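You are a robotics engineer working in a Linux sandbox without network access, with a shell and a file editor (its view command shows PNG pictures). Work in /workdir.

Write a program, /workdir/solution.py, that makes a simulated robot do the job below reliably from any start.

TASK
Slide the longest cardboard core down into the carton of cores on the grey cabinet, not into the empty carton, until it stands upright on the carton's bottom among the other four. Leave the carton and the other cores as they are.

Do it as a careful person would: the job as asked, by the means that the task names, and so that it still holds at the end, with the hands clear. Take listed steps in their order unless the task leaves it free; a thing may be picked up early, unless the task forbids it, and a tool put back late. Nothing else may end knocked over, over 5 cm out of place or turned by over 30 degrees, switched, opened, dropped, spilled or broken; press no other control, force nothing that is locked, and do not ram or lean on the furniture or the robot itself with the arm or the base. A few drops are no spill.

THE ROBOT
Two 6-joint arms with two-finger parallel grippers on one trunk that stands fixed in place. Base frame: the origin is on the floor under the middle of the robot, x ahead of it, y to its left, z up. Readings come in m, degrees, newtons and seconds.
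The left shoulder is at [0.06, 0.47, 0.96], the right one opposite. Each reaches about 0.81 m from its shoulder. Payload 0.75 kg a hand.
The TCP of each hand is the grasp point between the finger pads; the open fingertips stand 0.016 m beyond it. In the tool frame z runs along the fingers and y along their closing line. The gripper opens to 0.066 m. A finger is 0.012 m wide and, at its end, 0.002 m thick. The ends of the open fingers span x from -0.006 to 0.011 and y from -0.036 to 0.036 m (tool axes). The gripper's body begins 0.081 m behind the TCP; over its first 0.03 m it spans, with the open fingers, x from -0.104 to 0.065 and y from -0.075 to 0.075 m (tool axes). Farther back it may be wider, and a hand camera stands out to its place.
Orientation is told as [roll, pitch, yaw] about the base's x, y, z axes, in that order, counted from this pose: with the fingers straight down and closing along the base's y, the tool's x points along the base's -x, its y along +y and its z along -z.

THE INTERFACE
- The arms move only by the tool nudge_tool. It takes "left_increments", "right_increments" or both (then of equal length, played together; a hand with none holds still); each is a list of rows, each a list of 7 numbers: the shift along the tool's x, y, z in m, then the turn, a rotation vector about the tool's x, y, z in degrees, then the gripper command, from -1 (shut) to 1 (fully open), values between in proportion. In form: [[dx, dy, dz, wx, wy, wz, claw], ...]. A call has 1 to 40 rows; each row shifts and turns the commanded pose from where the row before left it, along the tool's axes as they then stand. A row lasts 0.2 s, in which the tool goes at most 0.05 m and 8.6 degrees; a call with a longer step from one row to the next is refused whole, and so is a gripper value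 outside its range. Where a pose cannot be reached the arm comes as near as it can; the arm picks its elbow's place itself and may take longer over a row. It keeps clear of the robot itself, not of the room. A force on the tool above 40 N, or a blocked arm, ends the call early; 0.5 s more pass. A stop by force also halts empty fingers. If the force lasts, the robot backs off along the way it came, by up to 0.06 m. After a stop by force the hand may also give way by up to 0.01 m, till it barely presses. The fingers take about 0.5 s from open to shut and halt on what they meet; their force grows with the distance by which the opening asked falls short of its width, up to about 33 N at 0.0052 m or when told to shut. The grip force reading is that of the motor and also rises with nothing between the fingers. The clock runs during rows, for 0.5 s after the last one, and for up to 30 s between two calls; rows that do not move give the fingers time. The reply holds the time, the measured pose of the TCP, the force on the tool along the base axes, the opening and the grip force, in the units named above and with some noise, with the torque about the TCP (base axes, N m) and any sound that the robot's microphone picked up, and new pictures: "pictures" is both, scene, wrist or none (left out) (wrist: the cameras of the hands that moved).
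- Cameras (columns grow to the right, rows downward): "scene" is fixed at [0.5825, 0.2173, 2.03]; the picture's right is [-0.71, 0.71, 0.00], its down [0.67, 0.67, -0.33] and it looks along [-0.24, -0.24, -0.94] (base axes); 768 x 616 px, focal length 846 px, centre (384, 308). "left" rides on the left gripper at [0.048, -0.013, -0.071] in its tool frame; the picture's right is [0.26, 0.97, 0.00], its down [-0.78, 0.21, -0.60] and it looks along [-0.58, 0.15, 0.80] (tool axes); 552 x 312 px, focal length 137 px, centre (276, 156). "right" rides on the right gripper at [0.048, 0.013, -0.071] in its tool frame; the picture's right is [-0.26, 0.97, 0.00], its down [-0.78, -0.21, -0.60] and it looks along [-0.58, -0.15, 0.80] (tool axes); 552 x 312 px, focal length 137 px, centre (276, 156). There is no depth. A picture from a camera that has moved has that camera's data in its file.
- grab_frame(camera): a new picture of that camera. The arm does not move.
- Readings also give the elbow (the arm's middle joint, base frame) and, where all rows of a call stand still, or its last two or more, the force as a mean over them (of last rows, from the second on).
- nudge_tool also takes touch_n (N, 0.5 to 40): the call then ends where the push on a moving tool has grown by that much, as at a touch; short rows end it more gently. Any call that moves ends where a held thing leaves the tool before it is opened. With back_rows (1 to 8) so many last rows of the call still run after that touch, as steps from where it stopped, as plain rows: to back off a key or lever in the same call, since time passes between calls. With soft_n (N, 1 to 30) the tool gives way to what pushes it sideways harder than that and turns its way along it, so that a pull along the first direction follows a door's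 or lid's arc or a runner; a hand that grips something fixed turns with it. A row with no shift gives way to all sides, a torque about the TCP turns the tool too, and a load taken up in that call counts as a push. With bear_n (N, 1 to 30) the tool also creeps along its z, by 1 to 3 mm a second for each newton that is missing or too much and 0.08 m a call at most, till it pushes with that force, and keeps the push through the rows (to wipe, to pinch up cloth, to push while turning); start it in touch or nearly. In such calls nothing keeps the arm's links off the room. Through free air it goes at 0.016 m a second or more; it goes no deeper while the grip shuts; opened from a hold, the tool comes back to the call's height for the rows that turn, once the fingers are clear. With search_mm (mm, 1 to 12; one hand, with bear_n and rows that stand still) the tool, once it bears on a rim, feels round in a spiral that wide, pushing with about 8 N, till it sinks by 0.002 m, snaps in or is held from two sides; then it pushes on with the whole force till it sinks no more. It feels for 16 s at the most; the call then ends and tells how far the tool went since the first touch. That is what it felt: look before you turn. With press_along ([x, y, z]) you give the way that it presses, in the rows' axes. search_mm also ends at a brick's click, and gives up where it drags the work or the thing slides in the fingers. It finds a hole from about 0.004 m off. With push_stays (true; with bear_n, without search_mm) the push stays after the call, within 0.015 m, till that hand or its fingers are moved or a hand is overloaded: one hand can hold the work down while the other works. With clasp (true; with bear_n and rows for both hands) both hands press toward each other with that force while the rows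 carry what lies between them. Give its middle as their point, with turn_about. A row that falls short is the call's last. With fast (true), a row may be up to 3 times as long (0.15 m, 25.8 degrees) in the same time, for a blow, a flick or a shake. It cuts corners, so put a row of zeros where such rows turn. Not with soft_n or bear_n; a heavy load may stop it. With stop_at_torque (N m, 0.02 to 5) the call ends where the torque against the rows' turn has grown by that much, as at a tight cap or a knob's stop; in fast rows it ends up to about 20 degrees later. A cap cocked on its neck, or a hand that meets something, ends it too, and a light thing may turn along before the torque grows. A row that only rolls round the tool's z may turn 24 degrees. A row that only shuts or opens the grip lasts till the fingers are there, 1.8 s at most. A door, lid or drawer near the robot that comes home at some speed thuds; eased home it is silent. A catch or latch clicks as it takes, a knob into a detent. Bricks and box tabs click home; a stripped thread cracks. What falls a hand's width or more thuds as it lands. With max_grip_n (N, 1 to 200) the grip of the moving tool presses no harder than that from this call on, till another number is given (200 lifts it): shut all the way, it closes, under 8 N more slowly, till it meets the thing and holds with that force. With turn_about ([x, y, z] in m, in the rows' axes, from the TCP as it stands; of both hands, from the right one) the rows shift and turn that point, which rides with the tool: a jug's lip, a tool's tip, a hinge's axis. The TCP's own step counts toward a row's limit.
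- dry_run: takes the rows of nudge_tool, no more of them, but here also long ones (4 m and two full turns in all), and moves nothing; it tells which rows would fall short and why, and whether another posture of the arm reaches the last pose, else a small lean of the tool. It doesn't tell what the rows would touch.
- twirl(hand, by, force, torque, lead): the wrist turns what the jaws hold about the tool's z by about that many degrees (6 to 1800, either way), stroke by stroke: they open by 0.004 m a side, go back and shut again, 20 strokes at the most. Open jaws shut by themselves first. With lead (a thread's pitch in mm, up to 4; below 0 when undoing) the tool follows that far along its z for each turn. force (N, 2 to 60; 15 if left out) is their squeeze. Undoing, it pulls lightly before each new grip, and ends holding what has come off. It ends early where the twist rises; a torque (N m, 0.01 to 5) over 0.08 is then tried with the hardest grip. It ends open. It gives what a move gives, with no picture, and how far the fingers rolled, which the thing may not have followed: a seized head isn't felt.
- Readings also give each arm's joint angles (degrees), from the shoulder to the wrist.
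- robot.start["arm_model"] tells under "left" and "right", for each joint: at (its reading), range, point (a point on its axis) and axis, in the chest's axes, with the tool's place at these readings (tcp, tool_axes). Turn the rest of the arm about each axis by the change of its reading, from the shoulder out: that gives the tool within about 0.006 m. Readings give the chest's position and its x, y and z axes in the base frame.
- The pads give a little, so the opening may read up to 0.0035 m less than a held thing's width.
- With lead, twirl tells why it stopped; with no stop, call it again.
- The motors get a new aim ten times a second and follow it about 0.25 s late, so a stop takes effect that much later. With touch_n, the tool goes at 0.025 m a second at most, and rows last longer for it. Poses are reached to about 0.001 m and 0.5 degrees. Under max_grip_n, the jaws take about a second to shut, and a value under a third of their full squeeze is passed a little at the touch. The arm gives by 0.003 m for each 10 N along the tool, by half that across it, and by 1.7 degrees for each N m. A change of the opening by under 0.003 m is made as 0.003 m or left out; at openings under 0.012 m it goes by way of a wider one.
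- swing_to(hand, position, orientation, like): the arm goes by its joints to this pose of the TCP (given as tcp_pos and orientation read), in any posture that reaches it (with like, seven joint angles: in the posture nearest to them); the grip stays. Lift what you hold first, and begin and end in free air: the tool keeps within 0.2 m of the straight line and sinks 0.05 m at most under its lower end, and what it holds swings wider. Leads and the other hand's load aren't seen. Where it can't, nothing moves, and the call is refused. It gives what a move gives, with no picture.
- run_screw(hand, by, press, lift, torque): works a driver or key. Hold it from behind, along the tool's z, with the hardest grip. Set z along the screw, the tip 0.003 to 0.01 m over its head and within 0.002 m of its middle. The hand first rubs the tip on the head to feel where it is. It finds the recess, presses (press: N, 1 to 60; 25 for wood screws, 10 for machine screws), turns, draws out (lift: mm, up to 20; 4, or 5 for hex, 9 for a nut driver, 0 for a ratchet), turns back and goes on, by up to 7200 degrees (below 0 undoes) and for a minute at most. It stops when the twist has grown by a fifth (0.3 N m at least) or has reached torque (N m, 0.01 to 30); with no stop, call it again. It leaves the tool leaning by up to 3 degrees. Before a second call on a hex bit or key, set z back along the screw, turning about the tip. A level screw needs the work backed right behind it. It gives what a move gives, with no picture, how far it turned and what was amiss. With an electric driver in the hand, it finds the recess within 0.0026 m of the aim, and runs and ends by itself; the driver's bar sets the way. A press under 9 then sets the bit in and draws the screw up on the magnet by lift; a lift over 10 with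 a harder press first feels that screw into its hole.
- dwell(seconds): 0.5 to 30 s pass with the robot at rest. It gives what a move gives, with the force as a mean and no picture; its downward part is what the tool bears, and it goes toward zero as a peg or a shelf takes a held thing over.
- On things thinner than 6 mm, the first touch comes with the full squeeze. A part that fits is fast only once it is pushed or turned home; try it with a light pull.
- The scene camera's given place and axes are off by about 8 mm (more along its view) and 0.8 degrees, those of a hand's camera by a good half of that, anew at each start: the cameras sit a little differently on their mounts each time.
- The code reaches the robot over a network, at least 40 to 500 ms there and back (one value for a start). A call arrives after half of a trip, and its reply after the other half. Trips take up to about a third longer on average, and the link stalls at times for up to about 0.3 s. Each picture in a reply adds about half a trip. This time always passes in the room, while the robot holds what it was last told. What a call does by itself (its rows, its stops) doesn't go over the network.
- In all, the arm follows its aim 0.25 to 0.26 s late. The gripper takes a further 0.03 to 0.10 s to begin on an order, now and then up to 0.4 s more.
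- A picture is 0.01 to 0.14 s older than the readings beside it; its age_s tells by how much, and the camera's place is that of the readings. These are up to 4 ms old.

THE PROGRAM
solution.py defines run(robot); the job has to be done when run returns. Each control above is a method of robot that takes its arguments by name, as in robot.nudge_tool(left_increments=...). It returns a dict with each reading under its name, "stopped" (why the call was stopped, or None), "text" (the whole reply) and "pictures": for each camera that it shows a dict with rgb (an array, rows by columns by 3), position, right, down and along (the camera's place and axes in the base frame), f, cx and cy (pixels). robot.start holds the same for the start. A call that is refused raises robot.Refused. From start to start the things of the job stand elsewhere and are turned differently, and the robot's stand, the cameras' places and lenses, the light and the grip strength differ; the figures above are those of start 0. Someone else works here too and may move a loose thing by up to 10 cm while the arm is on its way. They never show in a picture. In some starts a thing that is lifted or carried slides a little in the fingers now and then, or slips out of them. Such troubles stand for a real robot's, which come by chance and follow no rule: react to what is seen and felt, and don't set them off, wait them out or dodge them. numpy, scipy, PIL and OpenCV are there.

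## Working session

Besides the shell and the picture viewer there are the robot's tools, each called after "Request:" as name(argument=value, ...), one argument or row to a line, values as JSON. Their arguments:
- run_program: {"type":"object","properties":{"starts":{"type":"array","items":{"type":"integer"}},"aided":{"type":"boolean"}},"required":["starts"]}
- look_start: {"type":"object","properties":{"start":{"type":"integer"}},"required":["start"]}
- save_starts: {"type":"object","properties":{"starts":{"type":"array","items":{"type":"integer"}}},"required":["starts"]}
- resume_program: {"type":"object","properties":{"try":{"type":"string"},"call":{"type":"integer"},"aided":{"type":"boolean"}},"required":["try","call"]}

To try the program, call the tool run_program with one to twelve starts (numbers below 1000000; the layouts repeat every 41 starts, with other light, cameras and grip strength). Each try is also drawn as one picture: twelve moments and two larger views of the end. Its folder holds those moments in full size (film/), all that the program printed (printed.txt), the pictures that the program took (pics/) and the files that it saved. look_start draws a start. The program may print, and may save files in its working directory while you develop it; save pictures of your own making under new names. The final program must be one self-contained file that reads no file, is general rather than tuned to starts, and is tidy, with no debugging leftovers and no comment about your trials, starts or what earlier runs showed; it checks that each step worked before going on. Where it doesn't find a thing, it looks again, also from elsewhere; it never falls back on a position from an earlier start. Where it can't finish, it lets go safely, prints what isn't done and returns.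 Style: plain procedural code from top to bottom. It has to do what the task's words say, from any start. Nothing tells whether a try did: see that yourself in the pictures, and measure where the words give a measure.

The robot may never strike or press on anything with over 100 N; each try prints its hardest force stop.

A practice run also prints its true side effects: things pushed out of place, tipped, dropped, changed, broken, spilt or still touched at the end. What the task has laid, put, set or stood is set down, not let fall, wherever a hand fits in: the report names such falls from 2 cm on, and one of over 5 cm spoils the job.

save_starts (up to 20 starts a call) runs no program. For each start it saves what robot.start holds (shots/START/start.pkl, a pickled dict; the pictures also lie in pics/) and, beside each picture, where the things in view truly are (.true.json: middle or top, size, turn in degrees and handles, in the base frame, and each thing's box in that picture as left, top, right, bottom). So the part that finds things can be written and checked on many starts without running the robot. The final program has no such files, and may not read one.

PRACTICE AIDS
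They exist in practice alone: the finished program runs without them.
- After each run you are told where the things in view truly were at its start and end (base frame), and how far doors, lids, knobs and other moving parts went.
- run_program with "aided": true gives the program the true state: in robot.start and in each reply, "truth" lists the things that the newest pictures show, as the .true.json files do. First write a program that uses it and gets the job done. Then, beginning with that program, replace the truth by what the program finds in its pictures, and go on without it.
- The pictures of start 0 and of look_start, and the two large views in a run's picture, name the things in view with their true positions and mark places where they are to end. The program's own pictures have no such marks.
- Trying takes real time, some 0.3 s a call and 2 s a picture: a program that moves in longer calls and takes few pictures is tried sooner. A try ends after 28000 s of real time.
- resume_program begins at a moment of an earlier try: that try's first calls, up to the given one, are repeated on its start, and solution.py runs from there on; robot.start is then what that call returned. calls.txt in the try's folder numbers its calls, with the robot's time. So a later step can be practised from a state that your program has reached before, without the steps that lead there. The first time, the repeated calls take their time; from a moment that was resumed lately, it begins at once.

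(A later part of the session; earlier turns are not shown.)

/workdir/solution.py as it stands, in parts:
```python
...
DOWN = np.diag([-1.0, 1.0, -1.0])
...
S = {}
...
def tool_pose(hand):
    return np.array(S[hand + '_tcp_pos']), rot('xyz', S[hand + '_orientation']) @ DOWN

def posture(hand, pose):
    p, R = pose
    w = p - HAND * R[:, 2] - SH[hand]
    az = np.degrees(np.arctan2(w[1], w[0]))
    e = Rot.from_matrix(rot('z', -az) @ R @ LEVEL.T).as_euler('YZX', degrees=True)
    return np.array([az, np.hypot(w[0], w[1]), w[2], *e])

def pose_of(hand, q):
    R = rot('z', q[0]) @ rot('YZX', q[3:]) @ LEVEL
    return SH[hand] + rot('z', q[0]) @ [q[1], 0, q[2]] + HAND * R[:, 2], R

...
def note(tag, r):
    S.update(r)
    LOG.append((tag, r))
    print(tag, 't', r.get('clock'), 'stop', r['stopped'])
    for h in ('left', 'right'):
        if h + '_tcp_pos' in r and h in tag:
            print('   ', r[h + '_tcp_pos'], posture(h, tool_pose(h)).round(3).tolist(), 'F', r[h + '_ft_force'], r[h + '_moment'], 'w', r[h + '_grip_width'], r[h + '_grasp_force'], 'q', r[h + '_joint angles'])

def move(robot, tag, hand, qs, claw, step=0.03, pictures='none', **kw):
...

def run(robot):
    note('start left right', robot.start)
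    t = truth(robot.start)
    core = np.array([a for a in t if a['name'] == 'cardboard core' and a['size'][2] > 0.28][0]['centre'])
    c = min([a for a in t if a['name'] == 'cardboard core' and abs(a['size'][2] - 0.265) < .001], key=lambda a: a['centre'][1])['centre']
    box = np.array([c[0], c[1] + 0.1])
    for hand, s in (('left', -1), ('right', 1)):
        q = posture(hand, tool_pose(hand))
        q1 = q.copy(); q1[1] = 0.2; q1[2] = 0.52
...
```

View /workdir/runs/003_start0/film.png

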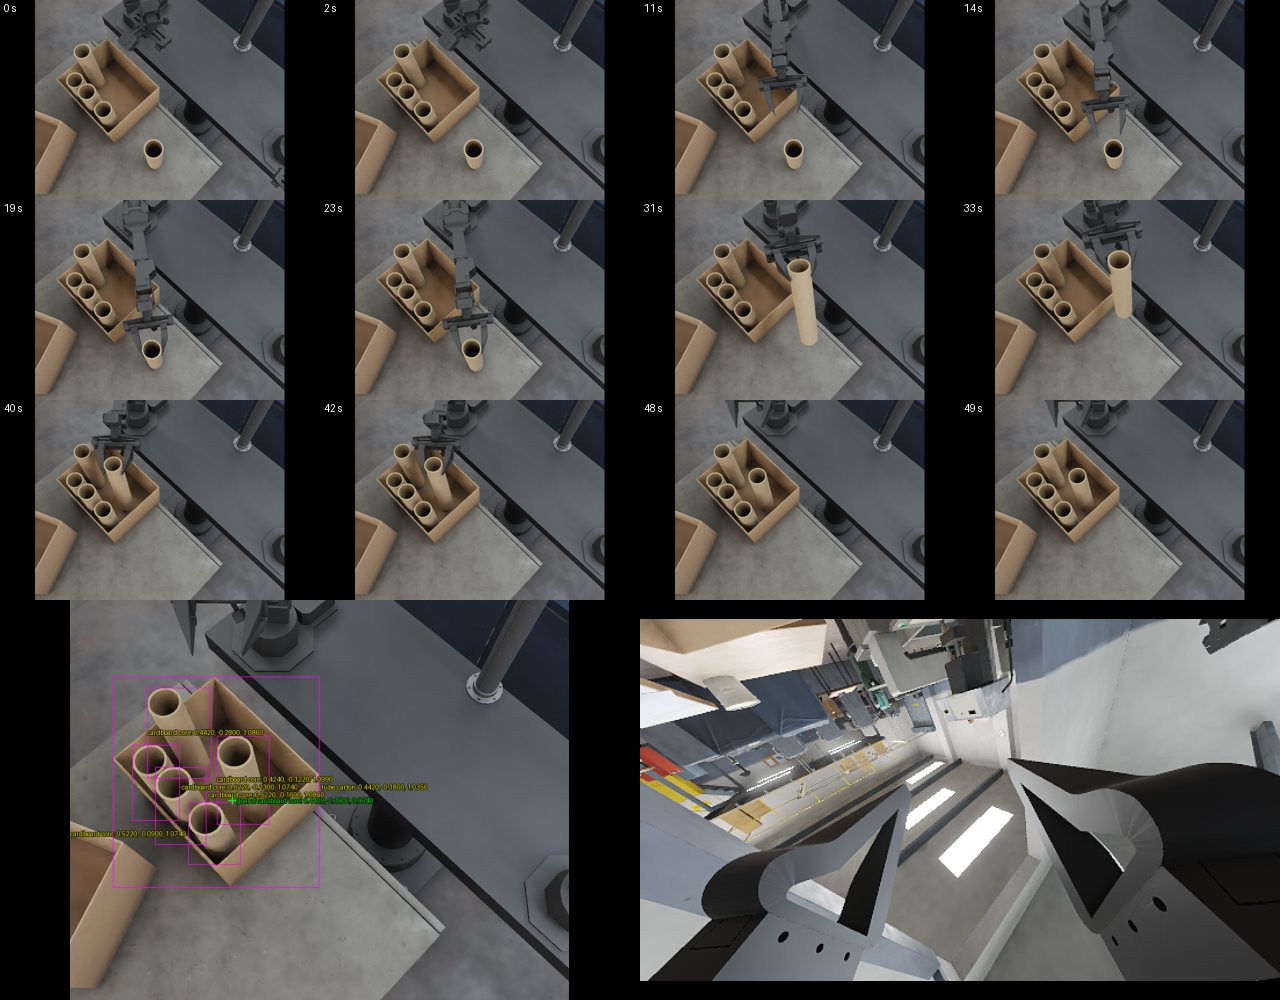

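```bash
cd /workdir && cat runs/003_start0/calls.txt | cut -c1-200; python3 -c "
import pickle
L=pickle.load(open('runs/003_start0/log.pkl','rb'))
for tag,r in L:
    print('##',tag, [k for k in r if k not in L[0][1]])
    for l in r['text'].split('\n'):
        if not l.startswith(('left_','right_','chest','clock')): print('     ',l)
    t=r.get('truth')
    if t: print('     ',[ (a['centre'],a['tilt']) for a in t if a['name']=='cardboard core' and a['size'][2]>.28])
"
```

```text
1 1.5 s nudge_tool
2 3.5 s nudge_tool
3 7.7 s nudge_tool
4 11.5 s nudge_tool
5 14.0 s nudge_tool
6 16.7 s nudge_tool
7 19.4 s nudge_tool
8 21.6 s dwell
9 23.3 s nudge_tool
10 25.4 s dwell
11 29.7 s nudge_tool
12 31.4 s nudge_tool
13 33.4 s nudge_tool
14 36.8 s nudge_tool
15 40.1 s nudge_tool
16 41.8 s nudge_tool
17 43.8 s nudge_tool
18 48.2 s nudge_tool
## start left right []
      [([0.5, 0.115, 1.095], 0)]
## survey left ['left hand out of reach, approached as far as the arm can', "left joints allow a turn about the tool's z of"]
      left hand out of reach, approached as far as the arm can: row 4 (row 4: joint 5 at its end (1 is at the shoulder); short by 0.019 m and 0.0 degrees)
      left joints allow a turn about the tool's z of: [170.0, -170.0]
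      [([0.5, 0.115, 1.095], 0)]
## survey right ['right hand out of reach, approached as far as the arm can', "right joints allow a turn about the tool's z of"]
      right hand out of reach, approached as far as the arm can: row 4 (row 4: joint 5 at its end (1 is at the shoulder); short by 0.028 m and 0.0 degrees)
      right joints allow a turn about the tool's z of: [110.0, -230.0]
      [([0.5, 0.115, 1.095], 0)]
## unroll right ["right joints allow a turn about the tool's z of"]
      right joints allow a turn about the tool's z of: [170.0, -170.0]
      [([0.5, 0.115, 1.095], 0)]
## approach right ["right joints allow a turn about the tool's z of"]
      right joints allow a turn about the tool's z of: [180.0, -180.0]
      [([0.5, 0.115, 1.095], 0)]
## approach right ["right joints allow a turn about the tool's z of"]
      right joints allow a turn about the tool's z of: [190.0, -210.0]
      [([0.5, 0.115, 1.095], 0)]
## approach right ["right joints allow a turn about the tool's z of"]
      right joints allow a turn about the tool's z of: [180.0, -180.0]
      [([0.5, 0.116, 1.095], 0)]
## shut right ['left_mean force', 'right_mean force', "right joints allow a turn about the tool's z of"]
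      right joints allow a turn about the tool's z of: [180.0, -180.0]
      [([0.502, 0.114, 1.096], 1)]
## dwell right ['left_mean force', 'right_mean force']
      [([0.502, 0.114, 1.096], 1)]
## lift right ["right joints allow a turn about the tool's z of"]
      right joints allow a turn about the tool's z of: [170.0, -170.0]
      [([0.504, 0.117, 1.096], 3)]
## dwell right ['left_mean force', 'right_mean force']
      [([0.505, 0.117, 1.097], 3)]
## carry right ["right joints allow a turn about the tool's z of"]
      right joints allow a turn about the tool's z of: [170.0, -170.0]
      [([0.385, 0.034, 1.251], 3)]
## tilt right ["right joints allow a turn about the tool's z of"]
      right joints allow a turn about the tool's z of: [190.0, -180.0]
      [([0.402, 0.06, 1.293], 26)]
## untilt right ["right joints allow a turn about the tool's z of"]
      right joints allow a turn about the tool's z of: [170.0, -170.0]
      [([0.372, 0.019, 1.294], 8)]
## over right ["right joints allow a turn about the tool's z of"]
      right joints allow a turn about the tool's z of: [170.0, -170.0]
      [([0.424, -0.127, 1.264], 4)]
## down right ["right joints allow a turn about the tool's z of"]
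      right joints allow a turn about the tool's z of: [190.0, -190.0]
      [([0.42, -0.136, 1.125], 6)]
## touch right ["right joints allow a turn about the tool's z of", 'stopped in row 2 (right hand)']
      right joints allow a turn about the tool's z of: [190.0, -190.0]
      stopped in row 2 (right hand): the force on the tool changed by as much as was asked; the commanded pose now lies on the row's line, as far along as the tool got
      [([0.418, -0.136, 1.121], 6)]
## open right ['left_mean force', 'right_mean force', "right joints allow a turn about the tool's z of"]
      right joints allow a turn about the tool's z of: [190.0, -190.0]
      [([0.427, -0.123, 1.1], 1)]
## back right ["right joints allow a turn about the tool's z of"]
      right joints allow a turn about the tool's z of: [170.0, -170.0]
      [([0.424, -0.122, 1.099], 0)]
```

```bash
cd /workdir && cat > mont.py <<'E'
import sys, cv2, numpy as np
def mont(ims, cols, out, w=None):
    ims=[cv2.imread(i) if isinstance(i,str) else i for i in ims]
    if w: ims=[cv2.resize(i,(w,int(i.shape[0]*w/i.shape[1])),interpolation=cv2.INTER_AREA if w<i.shape[1] else cv2.INTER_CUBIC) for i in ims]
    H=max(i.shape[0] for i in ims);W=max(i.shape[1] for i in ims)
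    rows=(len(ims)+cols-1)//cols
    M=np.zeros((rows*H,cols*W,3),np.uint8)
    for k,i in enumerate(ims): M[k//cols*H:k//cols*H+i.shape[0],k%cols*W:k%cols*W+i.shape[1]]=i
    cv2.imwrite(out,M)
if __name__=='__main__':
    mont(sys.argv[3:],int(sys.argv[2]),sys.argv[1])
E
ls runs/003_start0/pics/*right.png; cd runs/003_start0/pics; python3 /workdir/mont.py /workdir/viz/a.png 3 004_right.png 005_right.png 006_right.png 007_right.png 011_right.png 012_right.png 013_right.png 015_right.png 017_right.png
```

```text
runs/003_start0/pics/000_right.png
runs/003_start0/pics/002_right.png
runs/003_start0/pics/003_right.png
runs/003_start0/pics/004_right.png
runs/003_start0/pics/005_right.png
runs/003_start0/pics/006_right.png
runs/003_start0/pics/007_right.png
runs/003_start0/pics/009_right.png
runs/003_start0/pics/011_right.png
runs/003_start0/pics/012_right.png
runs/003_start0/pics/013_right.png
runs/003_start0/pics/014_right.png
runs/003_start0/pics/015_right.png
runs/003_start0/pics/016_right.png
runs/003_start0/pics/017_right.png
runs/003_start0/pics/018_right.png
```

View /workdir/viz/a.png

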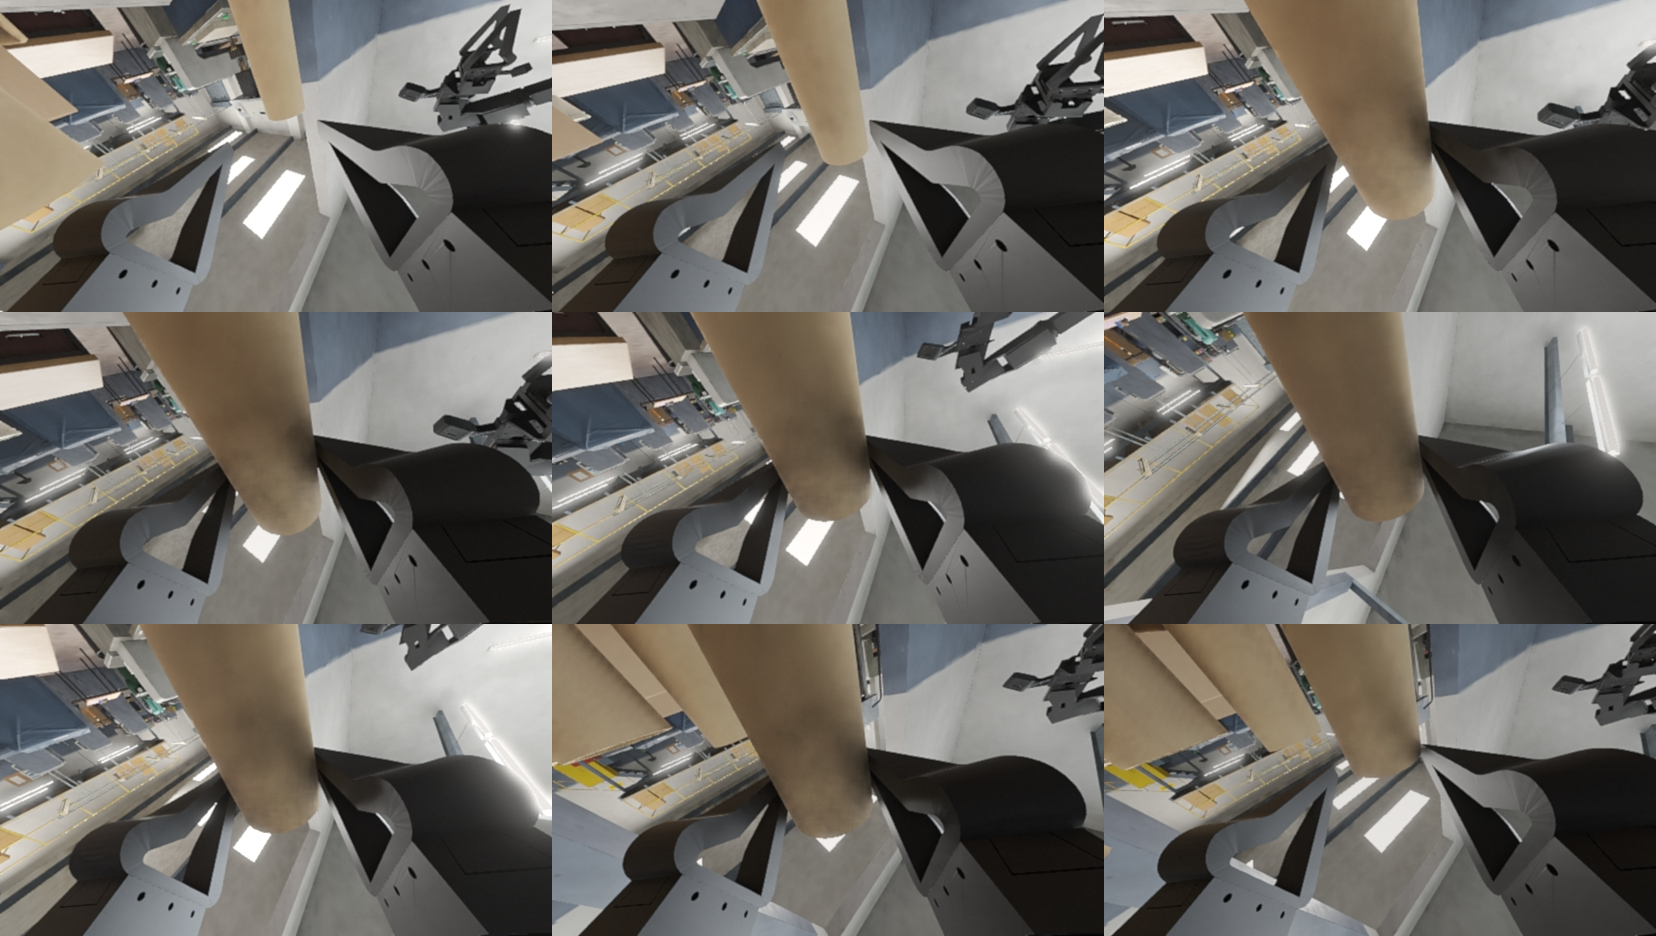

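```bash
cd /workdir && python3 - <<'E'
src=open('solution.py').read()
head=src[:src.index('def run(robot)')]
head=head.replace("import pickle\n","import pickle\n_f=open('out.txt','w')\nimport builtins\ndef print(*a): builtins.print(*a,file=_f,flush=True)\n")
open('exphead.py','w').write(head)
open('solution.py','w').write(head+'''
def show(tag, r, h='right'):
    S.update(r)
    print(tag, r['clock'], r[h+'_tcp_pos'], posture(h, tool_pose(h))[3:].round(1), 'F', r[h+'_ft_force'], r.get(h+'_mean force'), r[h+'_moment'], 'stop' if r['stopped'] else '')
def run(robot):
    note('start', robot.start)
    hand='right'
    move(robot, 'unroll', hand, [[20, 0.22, 0.5, 0, 0, 0],[10,0.3,0.3,0,0,0]], 1)
    for k in range(4): show('dwell', robot.dwell(seconds=0.5))
    def go(tag, rows, **kw):
        show(tag, robot.nudge_tool(right_increments=[list(r)+[0,0,0,1] for r in rows], **kw))
    go('up 0.15', [[-0.015,0,0]]*10)
    for k in range(3): show('  dwell', robot.dwell(seconds=0.5))
    go('down 0.15', [[0.015,0,0]]*10)
    go('  still', [[0,0,0]]*3)
    go('  still', [[0,0,0]]*3)
    go('up 0.15 + still', [[-0.015,0,0]]*10+[[0,0,0]]*3)
    go('  still', [[0,0,0]]*3)
    go('down 0.15', [[0.015,0,0]]*10)
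    go('up 0.15', [[-0.015,0,0]]*10)
    go('down 0.15', [[0.015,0,0]]*10)
    go('  still', [[0,0,0]]*5)
    go('fwd 0.1', [[0,0,0.01]]*10)
    go('  still', [[0,0,0]]*5)
    for n in (1,2,3,5):
        go('touch %d'%n, [[0.003,0,0]]*10, touch_n=n)
        go('  still', [[0,0,0]]*5)
    go('up 0.1', [[-0.01,0,0]]*10)
    go('  still', [[0,0,0]]*5)
    for n in (2,3,5):
        go('touch %d'%n, [[0.003,0,0]]*10, touch_n=n)
    go('  still', [[0,0,0]]*5)
''')
E
```

```text
(no output)
```

Request:
run_program(
  starts=[1],
)

```text
start 1: the program ran to its end; ended at 57 s after 34 calls; force stops 0; side effects: none; picture: runs/004_start1/film.png
truly, at the start (base frame, m): cardboard core middle [0.421, 0.123, 1.095], turned -10.0 degrees; scrap carton top [0.51, -0.23, 0.954], turned 90.0 degrees; cardboard core middle [0.51, -0.33, 1.086], turned 90.0 degrees; tube carton middle [0.51, -0.23, 1.035], turned 90.0 degrees; cardboard core middle [0.59, -0.28, 1.074], turned 90.0 degrees; cardboard core middle [0.59, -0.21, 1.086], turned 90.0 degrees; cardboard core middle [0.59, -0.14, 1.074], turned 90.0 degrees
truly, at the end (base frame, m): cardboard core middle [0.421, 0.123, 1.095], turned -10.0 degrees; scrap carton top [0.51, -0.23, 0.954], turned 90.0 degrees; cardboard core middle [0.59, -0.28, 1.074], turned 90.0 degrees; cardboard core middle [0.51, -0.33, 1.086], turned 90.0 degrees; cardboard core middle [0.59, -0.21, 1.086], turned 90.0 degrees; cardboard core middle [0.59, -0.14, 1.074], turned 90.0 degrees; tube carton middle [0.51, -0.23, 1.035], turned 90.0 degrees; small open carton middle [0.87, -0.29, 1.05], turned 114.0 degrees
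```

```bash
cd /workdir && cat $(ls -d runs/* | tail -1)/out.txt
```

```text
start t 0.0 stop None
unroll right t 5.3 stop None
    [0.5485, -0.3838, 1.2652] [10.012, 0.296, 0.303, -0.493, -0.012, -0.083] F [-2.1, -0.2, 4.4] [0.11, -0.14, 0.0] w 0.0661 0.0 q [10.0, -11.9, 0.0, 102.3, -0.3, -0.9, 0.2]
    err [-0.0039 -0.0006  0.0052] [-0.   -0.49 -0.08]
dwell 6.3 [0.5486, -0.3836, 1.2643] [-0.3 -0.  -0.1] F [-3.4, -0.4, 1.6] [-2.79, -0.23, 1.51] [0.14, -0.37, 0.01] 
dwell 7.4 [0.5486, -0.3836, 1.2643] [-0.3 -0.  -0.1] F [-3.9, -0.7, 1.7] [-3.01, -0.23, 1.41] [0.13, -0.36, -0.02] 
dwell 8.4 [0.5486, -0.3836, 1.2643] [-0.3 -0.  -0.1] F [-3.2, -0.4, 1.3] [-3.43, -0.4, 1.46] [0.13, -0.35, 0.01] 
dwell 9.5 [0.5486, -0.3836, 1.2643] [-0.3 -0.  -0.1] F [-2.9, 0.0, 0.7] [-3.17, -0.48, 1.48] [0.08, -0.36, 0.02] 
up 0.15 12.0 [0.5515, -0.3831, 1.4084] [ 0.1 -0.   0.1] F [-13.9, -3.3, -16.4] None [0.11, -0.34, 0.01] 
  dwell 13.1 [0.5512, -0.3831, 1.4088] [ 0.1 -0.2  0.1] F [-14.8, -3.3, -17.9] [-14.11, -2.66, -16.97] [0.05, -0.39, -0.03] 
  dwell 14.1 [0.5512, -0.3831, 1.4088] [ 0.1 -0.2  0.1] F [-12.6, -3.5, -16.7] [-13.91, -2.48, -16.97] [0.06, -0.35, -0.01] 
  dwell 15.2 [0.5512, -0.3831, 1.4089] [ 0.1 -0.1  0.1] F [-13.2, -3.0, -17.0] [-14.4, -2.4, -16.67] [0.06, -0.37, 0.02] 
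down 0.15 17.8 [0.5609, -0.3814, 1.2478] [ 1.7 -0.1  0. ] F [15.8, 2.8, 5.8] None [-0.04, 0.38, -0.03] 
  still 18.9 [0.5605, -0.3811, 1.247] [ 1.6 -0.1 -0. ] F [16.5, 2.9, 7.4] [16.39, 3.16, 6.63] [-0.01, 0.44, -0.03] 
  still 20.1 [0.5605, -0.3811, 1.247] [ 1.6 -0.1 -0. ] F [16.7, 3.7, 5.8] [16.5, 3.08, 6.86] [-0.02, 0.44, 0.03] 
up 0.15 + still 23.2 [0.5512, -0.3823, 1.4097] [ 0.  -0.   0.1] F [-14.6, -1.9, -18.0] [-14.09, -1.47, -16.4] [0.05, -0.41, -0.03] 
  still 24.4 [0.5512, -0.3823, 1.4097] [ 0.  -0.2  0.1] F [-14.4, -1.9, -17.3] [-14.57, -1.36, -17.61] [0.01, -0.38, -0.06] 
down 0.15 27.0 [0.5598, -0.3806, 1.2487] [1.6 0.1 0. ] F [17.2, 3.2, 5.9] None [0.0, 0.37, -0.01] 
up 0.15 29.5 [0.5508, -0.3824, 1.4081] [ 0.   0.1 -0. ] F [-13.9, -2.9, -16.4] None [0.07, -0.29, 0.0] 
down 0.15 32.1 [0.561, -0.3821, 1.2483] [ 1.6 -0.1  0. ] F [17.2, 3.0, 6.7] None [-0.02, 0.41, 0.05] 
  still 33.7 [0.561, -0.3821, 1.2481] [ 1.6 -0.1 -0.1] F [16.0, 2.5, 6.4] [16.25, 2.48, 6.81] [-0.04, 0.46, 0.0] 
fwd 0.1 36.2 [0.6495, -0.3663, 1.2586] [ 0.2 -0.1  0.1] F [-17.7, -3.5, -8.5] None [0.08, -0.37, 0.01] 
  still 37.8 [0.6498, -0.3663, 1.2589] [ 0.2 -0.1  0.1] F [-18.0, -3.6, -8.4] [-17.68, -3.35, -9.38] [0.08, -0.37, 0.01] 
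touch 1 38.8 [0.6504, -0.3665, 1.2586] [ 0.  -0.1 -0.1] F [6.4, 0.8, 4.2] None [-0.01, 0.32, 0.0] stop
  still 40.4 [0.6504, -0.3665, 1.2586] [ 0.  -0.1 -0.1] F [6.6, 0.2, 5.1] [6.37, 1.03, 4.49] [-0.02, 0.29, 0.01] 
touch 2 41.4 [0.6507, -0.3667, 1.2571] [ 0. -0. -0.] F [-1.7, -0.5, -3.2] None [-0.03, -0.39, 0.01] stop
  still 43.0 [0.6507, -0.3667, 1.2568] [ 0.1  0.1 -0. ] F [-3.7, -1.1, -3.2] [-3.91, -0.5, -4.12] [0.0, -0.36, -0.01] 
touch 3 44.1 [0.6506, -0.3665, 1.2545] [ 0.1 -0.1  0.1] F [-2.6, -0.9, -2.7] None [0.03, -0.39, 0.01] stop
  still 45.7 [0.6506, -0.3665, 1.2544] [ 0.1 -0.1  0.1] F [-2.5, -0.6, -3.2] [-2.56, -0.43, -3.76] [0.05, -0.37, 0.04] 
touch 5 46.8 [0.6505, -0.3665, 1.2539] [ 0.  -0.1  0.1] F [2.0, 0.4, -0.3] None [-0.03, -0.21, -0.02] stop
  still 48.4 [0.6505, -0.3665, 1.2539] [ 0.  -0.1  0.1] F [2.0, -0.4, -0.5] [1.6, 0.25, -0.22] [-0.01, -0.21, 0.0] 
up 0.1 50.9 [0.6456, -0.3675, 1.359] [-0.4 -0.  -0. ] F [-19.8, -3.6, -16.2] None [0.08, -0.3, 0.06] 
  still 52.5 [0.6458, -0.3675, 1.359] [-0.3 -0.  -0. ] F [-20.5, -5.7, -15.4] [-20.5, -4.47, -16.82] [0.08, -0.39, 0.01] 
touch 2 53.6 [0.646, -0.3676, 1.3576] [-0.5 -0.2 -0. ] F [-2.8, -0.3, -2.4] None [-0.04, 0.18, 0.03] stop
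touch 3 54.5 [0.6474, -0.3676, 1.3549] [-0.4 -0.1 -0.1] F [-2.5, -0.9, -3.8] None [0.07, -0.1, 0.04] stop
touch 5 55.5 [0.6485, -0.3674, 1.3513] [-0.3 -0.1 -0.1] F [-1.0, 0.5, -2.6] None [-0.01, -0.09, -0.07] stop
  still 57.1 [0.6485, -0.3673, 1.3513] [-0.2 -0.1 -0. ] F [12.8, 2.8, 8.8] [8.72, 2.23, 6.14] [-0.1, 0.19, -0.03] 
```

```bash
cd /workdir && python3 - <<'E'
head=open('exphead.py').read()
open('solution.py','w').write(head+'''
CMD={}
def ik(hand,pose):
    q=posture(hand,pose); a,b=0.30594,0.3
    d=np.hypot(q[1],q[2]); el=np.degrees(np.arctan2(q[2],q[1]))
    A=np.degrees(np.arccos((a*a+d*d-b*b)/(2*a*d))); B=np.degrees(np.arccos((b*b+d*d-a*a)/(2*b*d)))
    return np.array([q[0],90-(el+A)-11.31,A+B+11.31,el-B+q[3]])
def glide(robot,tag,hand,q1,step,ease=True,tail=0,claw=1,**kw):
    q0=posture(hand,CMD[hand]); q1=np.array(q1,float)
    d=np.linalg.norm(pose_of(hand,q1)[0]-CMD[hand][0])
    ang=np.abs(q1-q0)[[0,3,4,5]].sum()
    n=int(np.ceil(max(d/step,ang/7)*(1.6 if ease else 1)))
    t=np.linspace(0,1,n+1)
    if ease: t=0.5-0.5*np.cos(np.pi*t)
    poses=[pose_of(hand,q0+(q1-q0)*u) for u in t]+[pose_of(hand,q1)]*tail
    rows = np.array([[*(a[1].T @ (b[0] - a[0])), *Rot.from_matrix(a[1].T @ b[1]).as_rotvec(degrees=True), claw] for a, b in zip(poses, poses[1:])]).tolist()
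    for i in range(0,len(rows),40):
        r=robot.nudge_tool(**{hand+'_increments':rows[i:i+40]},**kw)
    S.update(r); CMD[hand]=poses[-1]
    j=np.array(r[hand+'_joint angles'])[[0,1,3,5]]
    print(tag,len(rows),'err',(posture(hand,tool_pose(hand))-q1)[3].round(1),((tool_pose(hand)[0]-CMD[hand][0])*1000).round(1),'jerr',(j-ik(hand,CMD[hand])).round(1),'dq',(ik(hand,CMD[hand])-ik(hand,poses[0])).round(0),'F',r[hand+'_ft_force'])
def run(robot):
    note('start', robot.start)
    hand='right'
    CMD[hand]=(np.array([0.3,-0.47,1.158]),DOWN)
    glide(robot,'unroll',hand,[10, 0.22, 0.5, 0, 0, 0],0.03)
    for step,ease in ((0.015,False),(0.015,True),(0.03,True),(0.007,False),(0.007,True)):
        print('step',step,ease)
        glide(robot,'down',hand,[10,0.33,0.25,0,0,0],step,ease)
        glide(robot,'up',hand,[10,0.33,0.44,0,0,0],step,ease)
    glide(robot,'down',hand,[10,0.33,0.25,0,0,0],0.02)
    for r in (0.34,0.345,0.35,0.40,0.45,0.5,0.54,0.535,0.53,0.45):
        glide(robot,'r%g'%r,hand,[10,r,0.25,0,0,0],0.007)
    for h in (0.253,0.256,0.26,0.27,0.265,0.26,0.257,0.254,0.25):
        glide(robot,'h%g'%h,hand,[10,r,h,0,0,0],0.003)
    for a in (10.2,10.4,10.8,10.6,10.4,10.0,20,10):
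        glide(robot,'a%g'%a,hand,[a,r,h,0,0,0],0.003 if abs(a-10.4)<1 else 0.02)
''')
E
```

```text
(no output)
```

Request:
run_program(
  starts=[1],
)

```text
start 1: the program ran to its end; ended at 118 s after 42 calls; force stops 0; side effects: card tube tipped; card tube tipped; card tube was pushed out of place; card tube was pushed out of place; picture: runs/005_start1/film.png
truly, at the start (base frame, m): cardboard core middle [0.421, 0.123, 1.095], turned -10.0 degrees; scrap carton top [0.51, -0.23, 0.954], turned 90.0 degrees; cardboard core middle [0.51, -0.33, 1.086], turned 90.0 degrees; tube carton middle [0.51, -0.23, 1.035], turned 90.0 degrees; cardboard core middle [0.59, -0.28, 1.074], turned 90.0 degrees; cardboard core middle [0.59, -0.21, 1.086], turned 90.0 degrees; cardboard core middle [0.59, -0.14, 1.074], turned 90.0 degrees
truly, at the end (base frame, m): cardboard core middle [0.421, 0.123, 1.095], turned -10.0 degrees; small open carton middle [0.87, -0.29, 1.05], turned 114.0 degrees; cardboard core middle [0.571, -0.184, 1.089], turned 106.0 degrees; cardboard core middle [0.503, -0.279, 1.049], turned 114.0 degrees; cardboard core middle [0.571, -0.13, 1.077], turned 67.0 degrees; tube carton middle [0.504, -0.23, 1.035], turned 89.0 degrees; cardboard core middle [0.495, -0.198, 0.982], turned 46.0 degrees
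```

```bash
cd /workdir && cat $(ls -d runs/* | tail -1)/out.txt
```

```text
start t 0.0 stop None
unroll 23 err 0.9 [-0.5 -1.4 -2.6] jerr [ 0.2  0.1 -0.3  1.2] dq [ 10.   7. -29. -68.] F [-10.6, -3.6, -14.1]
step 0.015 False
down 19 err -3.4 [-10.   -2.2  30.8] jerr [-0.1 -2.2 -1.3  0.3] dq [ -0.   8.  43. -51.] F [-1.5, -0.6, 21.8]
up 13 err 0.7 [ 0.2 -0.5 -6.2] jerr [ 0.  -0.3  1.2 -0.3] dq [  0.   6. -44.  38.] F [-16.6, -3.1, -16.2]
step 0.015 True
down 21 err -4.6 [-6.7 -4.2 37. ] jerr [-0.3 -1.7 -2.2 -0.6] dq [  0.  -6.  44. -38.] F [15.9, 1.0, 33.0]
up 21 err 0.8 [ 0.5 -0.3 -5.1] jerr [ 0.  -0.   0.6  0.2] dq [  0.   6. -44.  38.] F [-17.6, -2.8, -16.7]
step 0.03 True
down 11 err -4.4 [-5.8 -4.4 36.2] jerr [-0.3 -1.5 -2.3 -0.4] dq [  0.  -6.  44. -38.] F [17.0, -0.4, 31.0]
up 11 err 0.7 [-0.2 -1.  -4.6] jerr [-0.1 -0.1  0.6  0.3] dq [  0.   6. -44.  38.] F [-17.1, -3.6, -17.9]
step 0.007 False
down 28 err -4.6 [-6.6 -4.2 36.9] jerr [-0.3 -1.7 -2.1 -0.7] dq [  0.  -6.  44. -38.] F [17.5, 2.6, 33.0]
up 28 err 0.7 [ 0.5 -1.1 -4.8] jerr [-0.1 -0.1  0.6  0.2] dq [  0.   6. -44.  38.] F [-16.7, -3.4, -16.5]
step 0.007 True
down 44 err -4.6 [-6.3 -4.6 36.4] jerr [-0.3 -1.6 -2.1 -0.7] dq [  0.  -6.  44. -38.] F [17.5, 1.6, 32.7]
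up 44 err 0.7 [ 1.3 -0.7 -4.5] jerr [-0.1  0.1  0.3  0.4] dq [  0.   6. -44.  38.] F [-16.0, -3.5, -17.6]
down 16 err -4.4 [-6.8 -3.2 35.8] jerr [-0.2 -1.7 -2.1 -0.5] dq [  0.  -6.  44. -38.] F [16.4, 1.6, 31.2]
r0.34 3 err -4.5 [-12.3  -4.5  36. ] jerr [-0.2 -2.7 -0.9 -0.8] dq [ 0.  2. -2.  0.] F [-10.0, -3.6, 12.9]
r0.345 2 err -4.4 [-12.4  -4.9  36.4] jerr [-0.2 -2.7 -1.  -0.6] dq [ 0.  1. -1.  0.] F [-12.5, -5.8, 14.5]
r0.35 2 err -4.1 [-12.1  -4.5  35.3] jerr [-0.2 -2.7 -1.  -0.3] dq [-0.  1. -1.  0.] F [-16.3, -3.2, 13.8]
r0.4 12 err -4.2 [-12.2  -5.6  39.2] jerr [-0.3 -2.7 -1.2 -0.4] dq [  0.   9. -12.   2.] F [-15.8, -4.2, 13.9]
r0.45 12 err -3.3 [-8.8 -5.3 32.2] jerr [-0.4 -1.9 -1.1 -0.3] dq [ -0.  10. -14.   4.] F [-13.1, -2.1, 11.5]
r0.5 12 err 1.0 [ 1.7 -2.1 -7.3] jerr [-0.2  0.4 -0.   0.6] dq [ -0.  12. -18.   7.] F [-26.4, -3.9, -8.0]
r0.54 10 err 1.0 [ 2.6 -2.  -8.6] jerr [-0.2  0.8 -0.7  0.8] dq [  0.  13. -24.  10.] F [-34.1, -6.9, -11.9]
r0.535 2 err 2.7 [ 11.2  -0.4 -29.2] jerr [-0.2  3.3 -2.2  1.6] dq [-0. -2.  4. -2.] F [33.6, 5.7, 9.3]
r0.53 2 err 3.0 [ 12.4  -0.6 -33.8] jerr [-0.2  3.6 -1.8  1.3] dq [ 0. -2.  4. -2.] F [37.1, 6.2, 9.5]
r0.45 19 err 2.9 [ 12.1  -0.5 -28.4] jerr [-0.2  3.  -1.   0.9] dq [ -0. -21.  34. -13.] F [25.9, 5.4, 4.0]
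h0.253 2 err 2.9 [ 11.4  -0.6 -30.5] jerr [-0.2  2.8 -0.4  0.5] dq [ 0. -0. -1.  1.] F [14.2, 2.5, -2.6]
h0.256 2 err 3.3 [ 11.1  -0.7 -34.5] jerr [-0.3  2.8  0.2  0.3] dq [ 0. -0. -1.  1.] F [3.3, 0.1, -8.7]
h0.26 3 err 3.4 [ 11.5  -1.1 -35.1] jerr [-0.3  2.8  0.2  0.5] dq [ 0. -0. -1.  1.] F [0.4, -1.1, -9.6]
h0.27 6 err 3.3 [ 11.9  -0.5 -33.7] jerr [-0.2  2.7 -0.   0.5] dq [ 0. -0. -2.  2.] F [-0.2, -1.0, -9.4]
h0.265 3 err 2.9 [ 12.1  -0.4 -27.8] jerr [-0.2  2.7 -0.9  1. ] dq [ 0. -0.  1. -1.] F [24.4, 5.1, 5.0]
h0.26 3 err 2.9 [ 11.6  -0.2 -28.3] jerr [-0.2  2.8 -0.8  1. ] dq [ 0.  0.  1. -1.] F [24.3, 4.3, 4.9]
h0.257 2 err 3.0 [ 11.4   0.  -28.4] jerr [-0.2  2.8 -0.7  1. ] dq [ 0.  0.  1. -1.] F [24.2, 5.6, 5.9]
h0.254 2 err 2.8 [ 11.2   0.  -25.9] jerr [-0.2  2.8 -1.1  1.1] dq [ 0.  0.  1. -1.] F [23.2, 4.9, 5.1]
h0.25 3 err 2.8 [ 11.    0.4 -26.4] jerr [-0.2  2.8 -0.9  1. ] dq [ 0.  0.  1. -1.] F [23.3, 5.5, 3.6]
a10.2 2 err 2.8 [ 11.3  -1.5 -26.5] jerr [-0.3  2.8 -0.9  1. ] dq [ 0. -0.  0. -0.] F [20.6, 3.2, 2.7]
a10.4 2 err 2.8 [ 11.3  -1.1 -27.2] jerr [-0.2  2.8 -0.8  0.8] dq [0. 0. 0. 0.] F [18.7, 1.9, 2.3]
a10.8 3 err 2.8 [ 11.3  -1.4 -27.3] jerr [-0.2  2.8 -0.8  0.8] dq [ 0.  0. -0.  0.] F [17.1, 1.9, 0.7]
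a10.6 2 err 2.8 [ 10.8   1.  -27.3] jerr [-0.   2.8 -0.8  0.8] dq [-0. -0.  0.  0.] F [21.4, 2.7, 2.4]
a10.4 2 err 2.8 [ 10.7   2.1 -27.3] jerr [ 0.   2.8 -0.8  0.8] dq [-0.  0.  0.  0.] F [11.3, 3.6, -3.1]
a10 3 err 2.7 [ 10.5   2.1 -27.1] jerr [ 0.1  2.7 -0.8  0.8] dq [-0.  0. -0.  0.] F [11.5, 1.9, 0.1]
a20 10 err 2.6 [ 11.3   0.3 -26.6] jerr [-0.3  2.8 -0.8  0.7] dq [10. -0.  0. -0.] F [10.9, 3.6, -1.1]
a10 61 err 2.9 [  9.7   1.6 -27.5] jerr [-0.   2.6 -0.5  0.9] dq [-10.   0.  -0.   0.] F [5.9, -0.6, -5.3]
```

```bash
cd /workdir && python3 - <<'E'
s=open('solution.py').read()
s=s[:s.index('def run(robot)')]
open('exphead2.py','w').write(s)
open('solution.py','w').write(s+'''
def run(robot):
    note('start', robot.start)
    hand='right'
    CMD[hand]=(np.array([0.3,-0.47,1.158]),DOWN)
    glide(robot,'unroll',hand,[0, 0.22, 0.5, 0, 0, 0],0.03)
    for step,ease in ((0.015,False),(0.007,True)):
        print('step',step,ease)
        glide(robot,'down',hand,[0,0.33,0.25,0,0,0],step,ease)
        glide(robot,'up',hand,[0,0.33,0.44,0,0,0],step,ease)
    glide(robot,'down',hand,[0,0.33,0.25,0,0,0],0.02)
    for r in (0.335,0.34,0.35,0.40,0.45,0.5,0.54,0.535,0.53,0.52,0.45):
        glide(robot,'r%g'%r,hand,[0,r,0.25,0,0,0],0.007)
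    for k in range(3):
        S.update(robot.dwell(seconds=3)); print('dwell',((tool_pose(hand)[0]-CMD[hand][0])*1000).round(1))
    glide(robot,'r0.46',hand,[0,0.46,0.25,0,0,0],0.007)
    for h in (0.253,0.26,0.27,0.30,0.27,0.26,0.255,0.25):
        glide(robot,'h%g'%h,hand,[0,0.46,h,0,0,0],0.003)
    glide(robot,'r0.4',hand,[0,0.4,0.25,0,0,0],0.01)
    r=robot.swing_to(hand=hand,position=CMD[hand][0].tolist(),orientation=[0,-90,0]); S.update(r); print('swing',((tool_pose(hand)[0]-CMD[hand][0])*1000).round(1))
    glide(robot,'r0.3',hand,[0,0.3,0.25,0,0,0],0.01,tail=8)
    glide(robot,'r0.5',hand,[0,0.5,0.25,0,0,0],0.01,tail=8)
    glide(robot,'r0.4',hand,[0,0.4,0.42,0,0,0],0.01,tail=8)
''')
E
```

```text
(no output)
```

Request:
run_program(
  starts=[23],
)

```text
start 23: the program ran to its end; ended at 111 s after 36 calls; force stops 1, the hardest at 40 N; side effects: none; picture: runs/006_start23/film.png
truly, at the start (base frame, m): cardboard core middle [0.519, 0.242, 1.095], turned 140.0 degrees; scrap carton top [0.56, -0.05, 0.954], turned 90.0 degrees; cardboard core middle [0.56, -0.15, 1.086], turned 90.0 degrees; cardboard core middle [0.64, 0.04, 1.074], turned 90.0 degrees; tube carton middle [0.56, -0.05, 1.035], turned 90.0 degrees
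truly, at the end (base frame, m): cardboard core middle [0.519, 0.242, 1.095], turned 140.0 degrees; scrap carton top [0.56, -0.05, 0.954], turned 90.0 degrees; cardboard core middle [0.64, 0.04, 1.074], turned 90.0 degrees; tube carton middle [0.56, -0.05, 1.035], turned 90.0 degrees; cardboard core middle [0.56, -0.15, 1.086], turned 90.0 degrees
```

```bash
cd /workdir && cat $(ls -d runs/* | tail -1)/out.txt
```

```text
start t 0.0 stop None
unroll 21 err 1.0 [-0.   0.2 -4.5] jerr [-0.2  0.   0.2  0.9] dq [  0.   7. -29. -68.] F [-11.5, -0.1, -15.4]
step 0.015 False
down 19 err 0.3 [-1.1  3.1  2.7] jerr [ 0.4 -0.1 -0.5  1. ] dq [  0.   8.  43. -51.] F [1.7, 0.4, 7.1]
up 13 err 0.7 [ 1.9  3.1 -5.3] jerr [0.3 0.2 0.3 0.1] dq [  0.   6. -44.  38.] F [-16.3, -1.0, -16.7]
step 0.007 True
down 44 err 1.5 [  3.7   2.5 -10.7] jerr [ 0.2  1.1 -0.1  0.7] dq [  0.  -6.  44. -38.] F [11.5, 0.7, 5.4]
up 44 err 0.7 [ 0.7  2.2 -4.3] jerr [0.1 0.1 0.2 0.4] dq [  0.   6. -44.  38.] F [-17.0, -0.8, -18.1]
down 16 err 1.4 [  4.6   2.3 -10.6] jerr [ 0.2  1.2 -0.2  0.5] dq [  0.  -6.  44. -38.] F [10.1, 1.0, 4.7]
r0.335 2 err 1.3 [ -0.1   1.6 -10.1] jerr [0.1 0.2 0.7 0.3] dq [ 0.  1. -1.  0.] F [-11.5, 0.9, -6.3]
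r0.34 2 err 0.7 [-1.7  1.9 -5.3] jerr [ 0.1 -0.1  0.6  0.2] dq [ 0.  1. -1.  0.] F [-15.4, -1.5, -6.5]
r0.35 3 err 0.8 [-2.1  1.1 -6.5] jerr [ 0.1 -0.1  0.8  0.1] dq [ 0.  2. -2.  0.] F [-15.1, 0.6, -6.1]
r0.4 12 err 0.9 [-0.1 -0.4 -7. ] jerr [-0.1  0.1  0.5  0.2] dq [  0.   9. -12.   2.] F [-17.5, 0.6, -7.3]
r0.45 12 err 1.0 [-0.1  0.1 -7.4] jerr [0.  0.2 0.5 0.3] dq [  0.  10. -14.   4.] F [-21.3, 0.5, -7.4]
r0.5 12 err 1.0 [ 1.1  4.8 -8.5] jerr [0.4 0.3 0.4 0.3] dq [  0.  12. -18.   7.] F [-27.5, 0.6, -9.1]
r0.54 10 err 1.1 [ 2.5  3.8 -8.8] jerr [ 0.2  0.9 -0.7  0.8] dq [  0.  13. -24.  10.] F [-35.6, 2.3, -11.9]
r0.535 2 err 2.6 [ 10.1   3.7 -28.2] jerr [ 0.2  3.  -1.8  1.4] dq [ 0. -2.  4. -2.] F [32.1, 0.8, 8.4]
r0.53 2 err 3.0 [ 13.5   3.2 -32.9] jerr [ 0.2  4.2 -3.1  2. ] dq [ 0. -2.  4. -2.] F [-31.3, -1.8, -9.9]
r0.52 3 err 5.0 [ 21.5   2.9 -57.8] jerr [ 0.2  6.1 -3.1  2. ] dq [ 0. -3.  6. -3.] F [38.9, 0.7, 7.0]
r0.45 17 err 4.6 [ 20.3   2.3 -48.4] jerr [ 0.2  5.2 -1.7  1.2] dq [  0. -17.  28. -11.] F [25.7, 0.9, 3.8]
dwell [ 20.3   2.4 -48.4]
dwell [ 20.3   2.4 -48.4]
dwell [ 20.3   2.4 -48.4]
r0.46 3 err 3.2 [ 12.9   3.8 -32.1] jerr [ 0.3  3.2 -1.1  1. ] dq [ 0.  2. -3.  1.] F [-15.6, -1.1, -7.3]
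h0.253 2 err 3.3 [ 13.7   5.  -34.5] jerr [ 0.4  3.5 -0.9  0.9] dq [ 0. -0. -1.  1.] F [-16.0, -1.6, -7.5]
h0.26 4 err 3.1 [ 13.6   3.  -30.6] jerr [ 0.3  3.3 -1.2  1.1] dq [ 0. -0. -1.  1.] F [-19.5, -1.7, -7.6]
h0.27 6 err 3.1 [ 12.7   3.2 -31.9] jerr [ 0.3  3.  -0.7  0.7] dq [ 0.  0. -2.  2.] F [-18.4, 0.6, -8.7]
h0.3 17 err 2.7 [ 13.6   4.1 -25.8] jerr [ 0.3  3.1 -1.6  1.2] dq [ 0.  1. -7.  6.] F [-25.0, 0.4, -10.6]
h0.27 17 err 2.7 [ 13.8   1.2 -25.6] jerr [ 0.1  3.2 -2.   1.4] dq [ 0. -1.  7. -6.] F [8.7, 0.6, 7.9]
h0.26 6 err 2.6 [ 14.4   2.9 -25. ] jerr [ 0.2  3.4 -2.3  1.5] dq [ 0. -0.  2. -2.] F [8.4, -0.9, 7.1]
h0.255 3 err 3.1 [ 14.4   4.  -29.3] jerr [ 0.3  3.6 -2.   1.6] dq [ 0.  0.  1. -1.] F [12.1, -0.6, 7.5]
h0.25 3 err 2.6 [ 13.4   1.6 -25.9] jerr [ 0.1  3.3 -2.   1.3] dq [ 0.  0.  1. -1.] F [7.5, -0.6, 7.1]
r0.4 10 err 4.4 [ 20.9   4.4 -41.3] jerr [ 0.4  4.9 -1.9  1.3] dq [  0. -12.  17.  -5.] F [21.7, -0.9, 4.2]
swing [ 11.    1.9 -27.2]
r0.3 24 err 2.4 [  8.2   1.2 -18.9] jerr [ 0.1  2.1 -0.2  0.5] dq [  0. -19.  22.  -3.] F [16.8, 2.0, 4.9]
r0.5 40 err 1.3 [  1.1   2.3 -11.2] jerr [0.2 0.4 0.6 0.3] dq [  0.  40. -54.  14.] F [-26.2, 0.0, -8.4]
r0.4 40 err 3.4 [ 19.2   1.2 -33.6] jerr [0.1 2.7 0.6 0.2] dq [  0. -14. -12.  26.] F [-0.4, 0.8, -9.6]
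```

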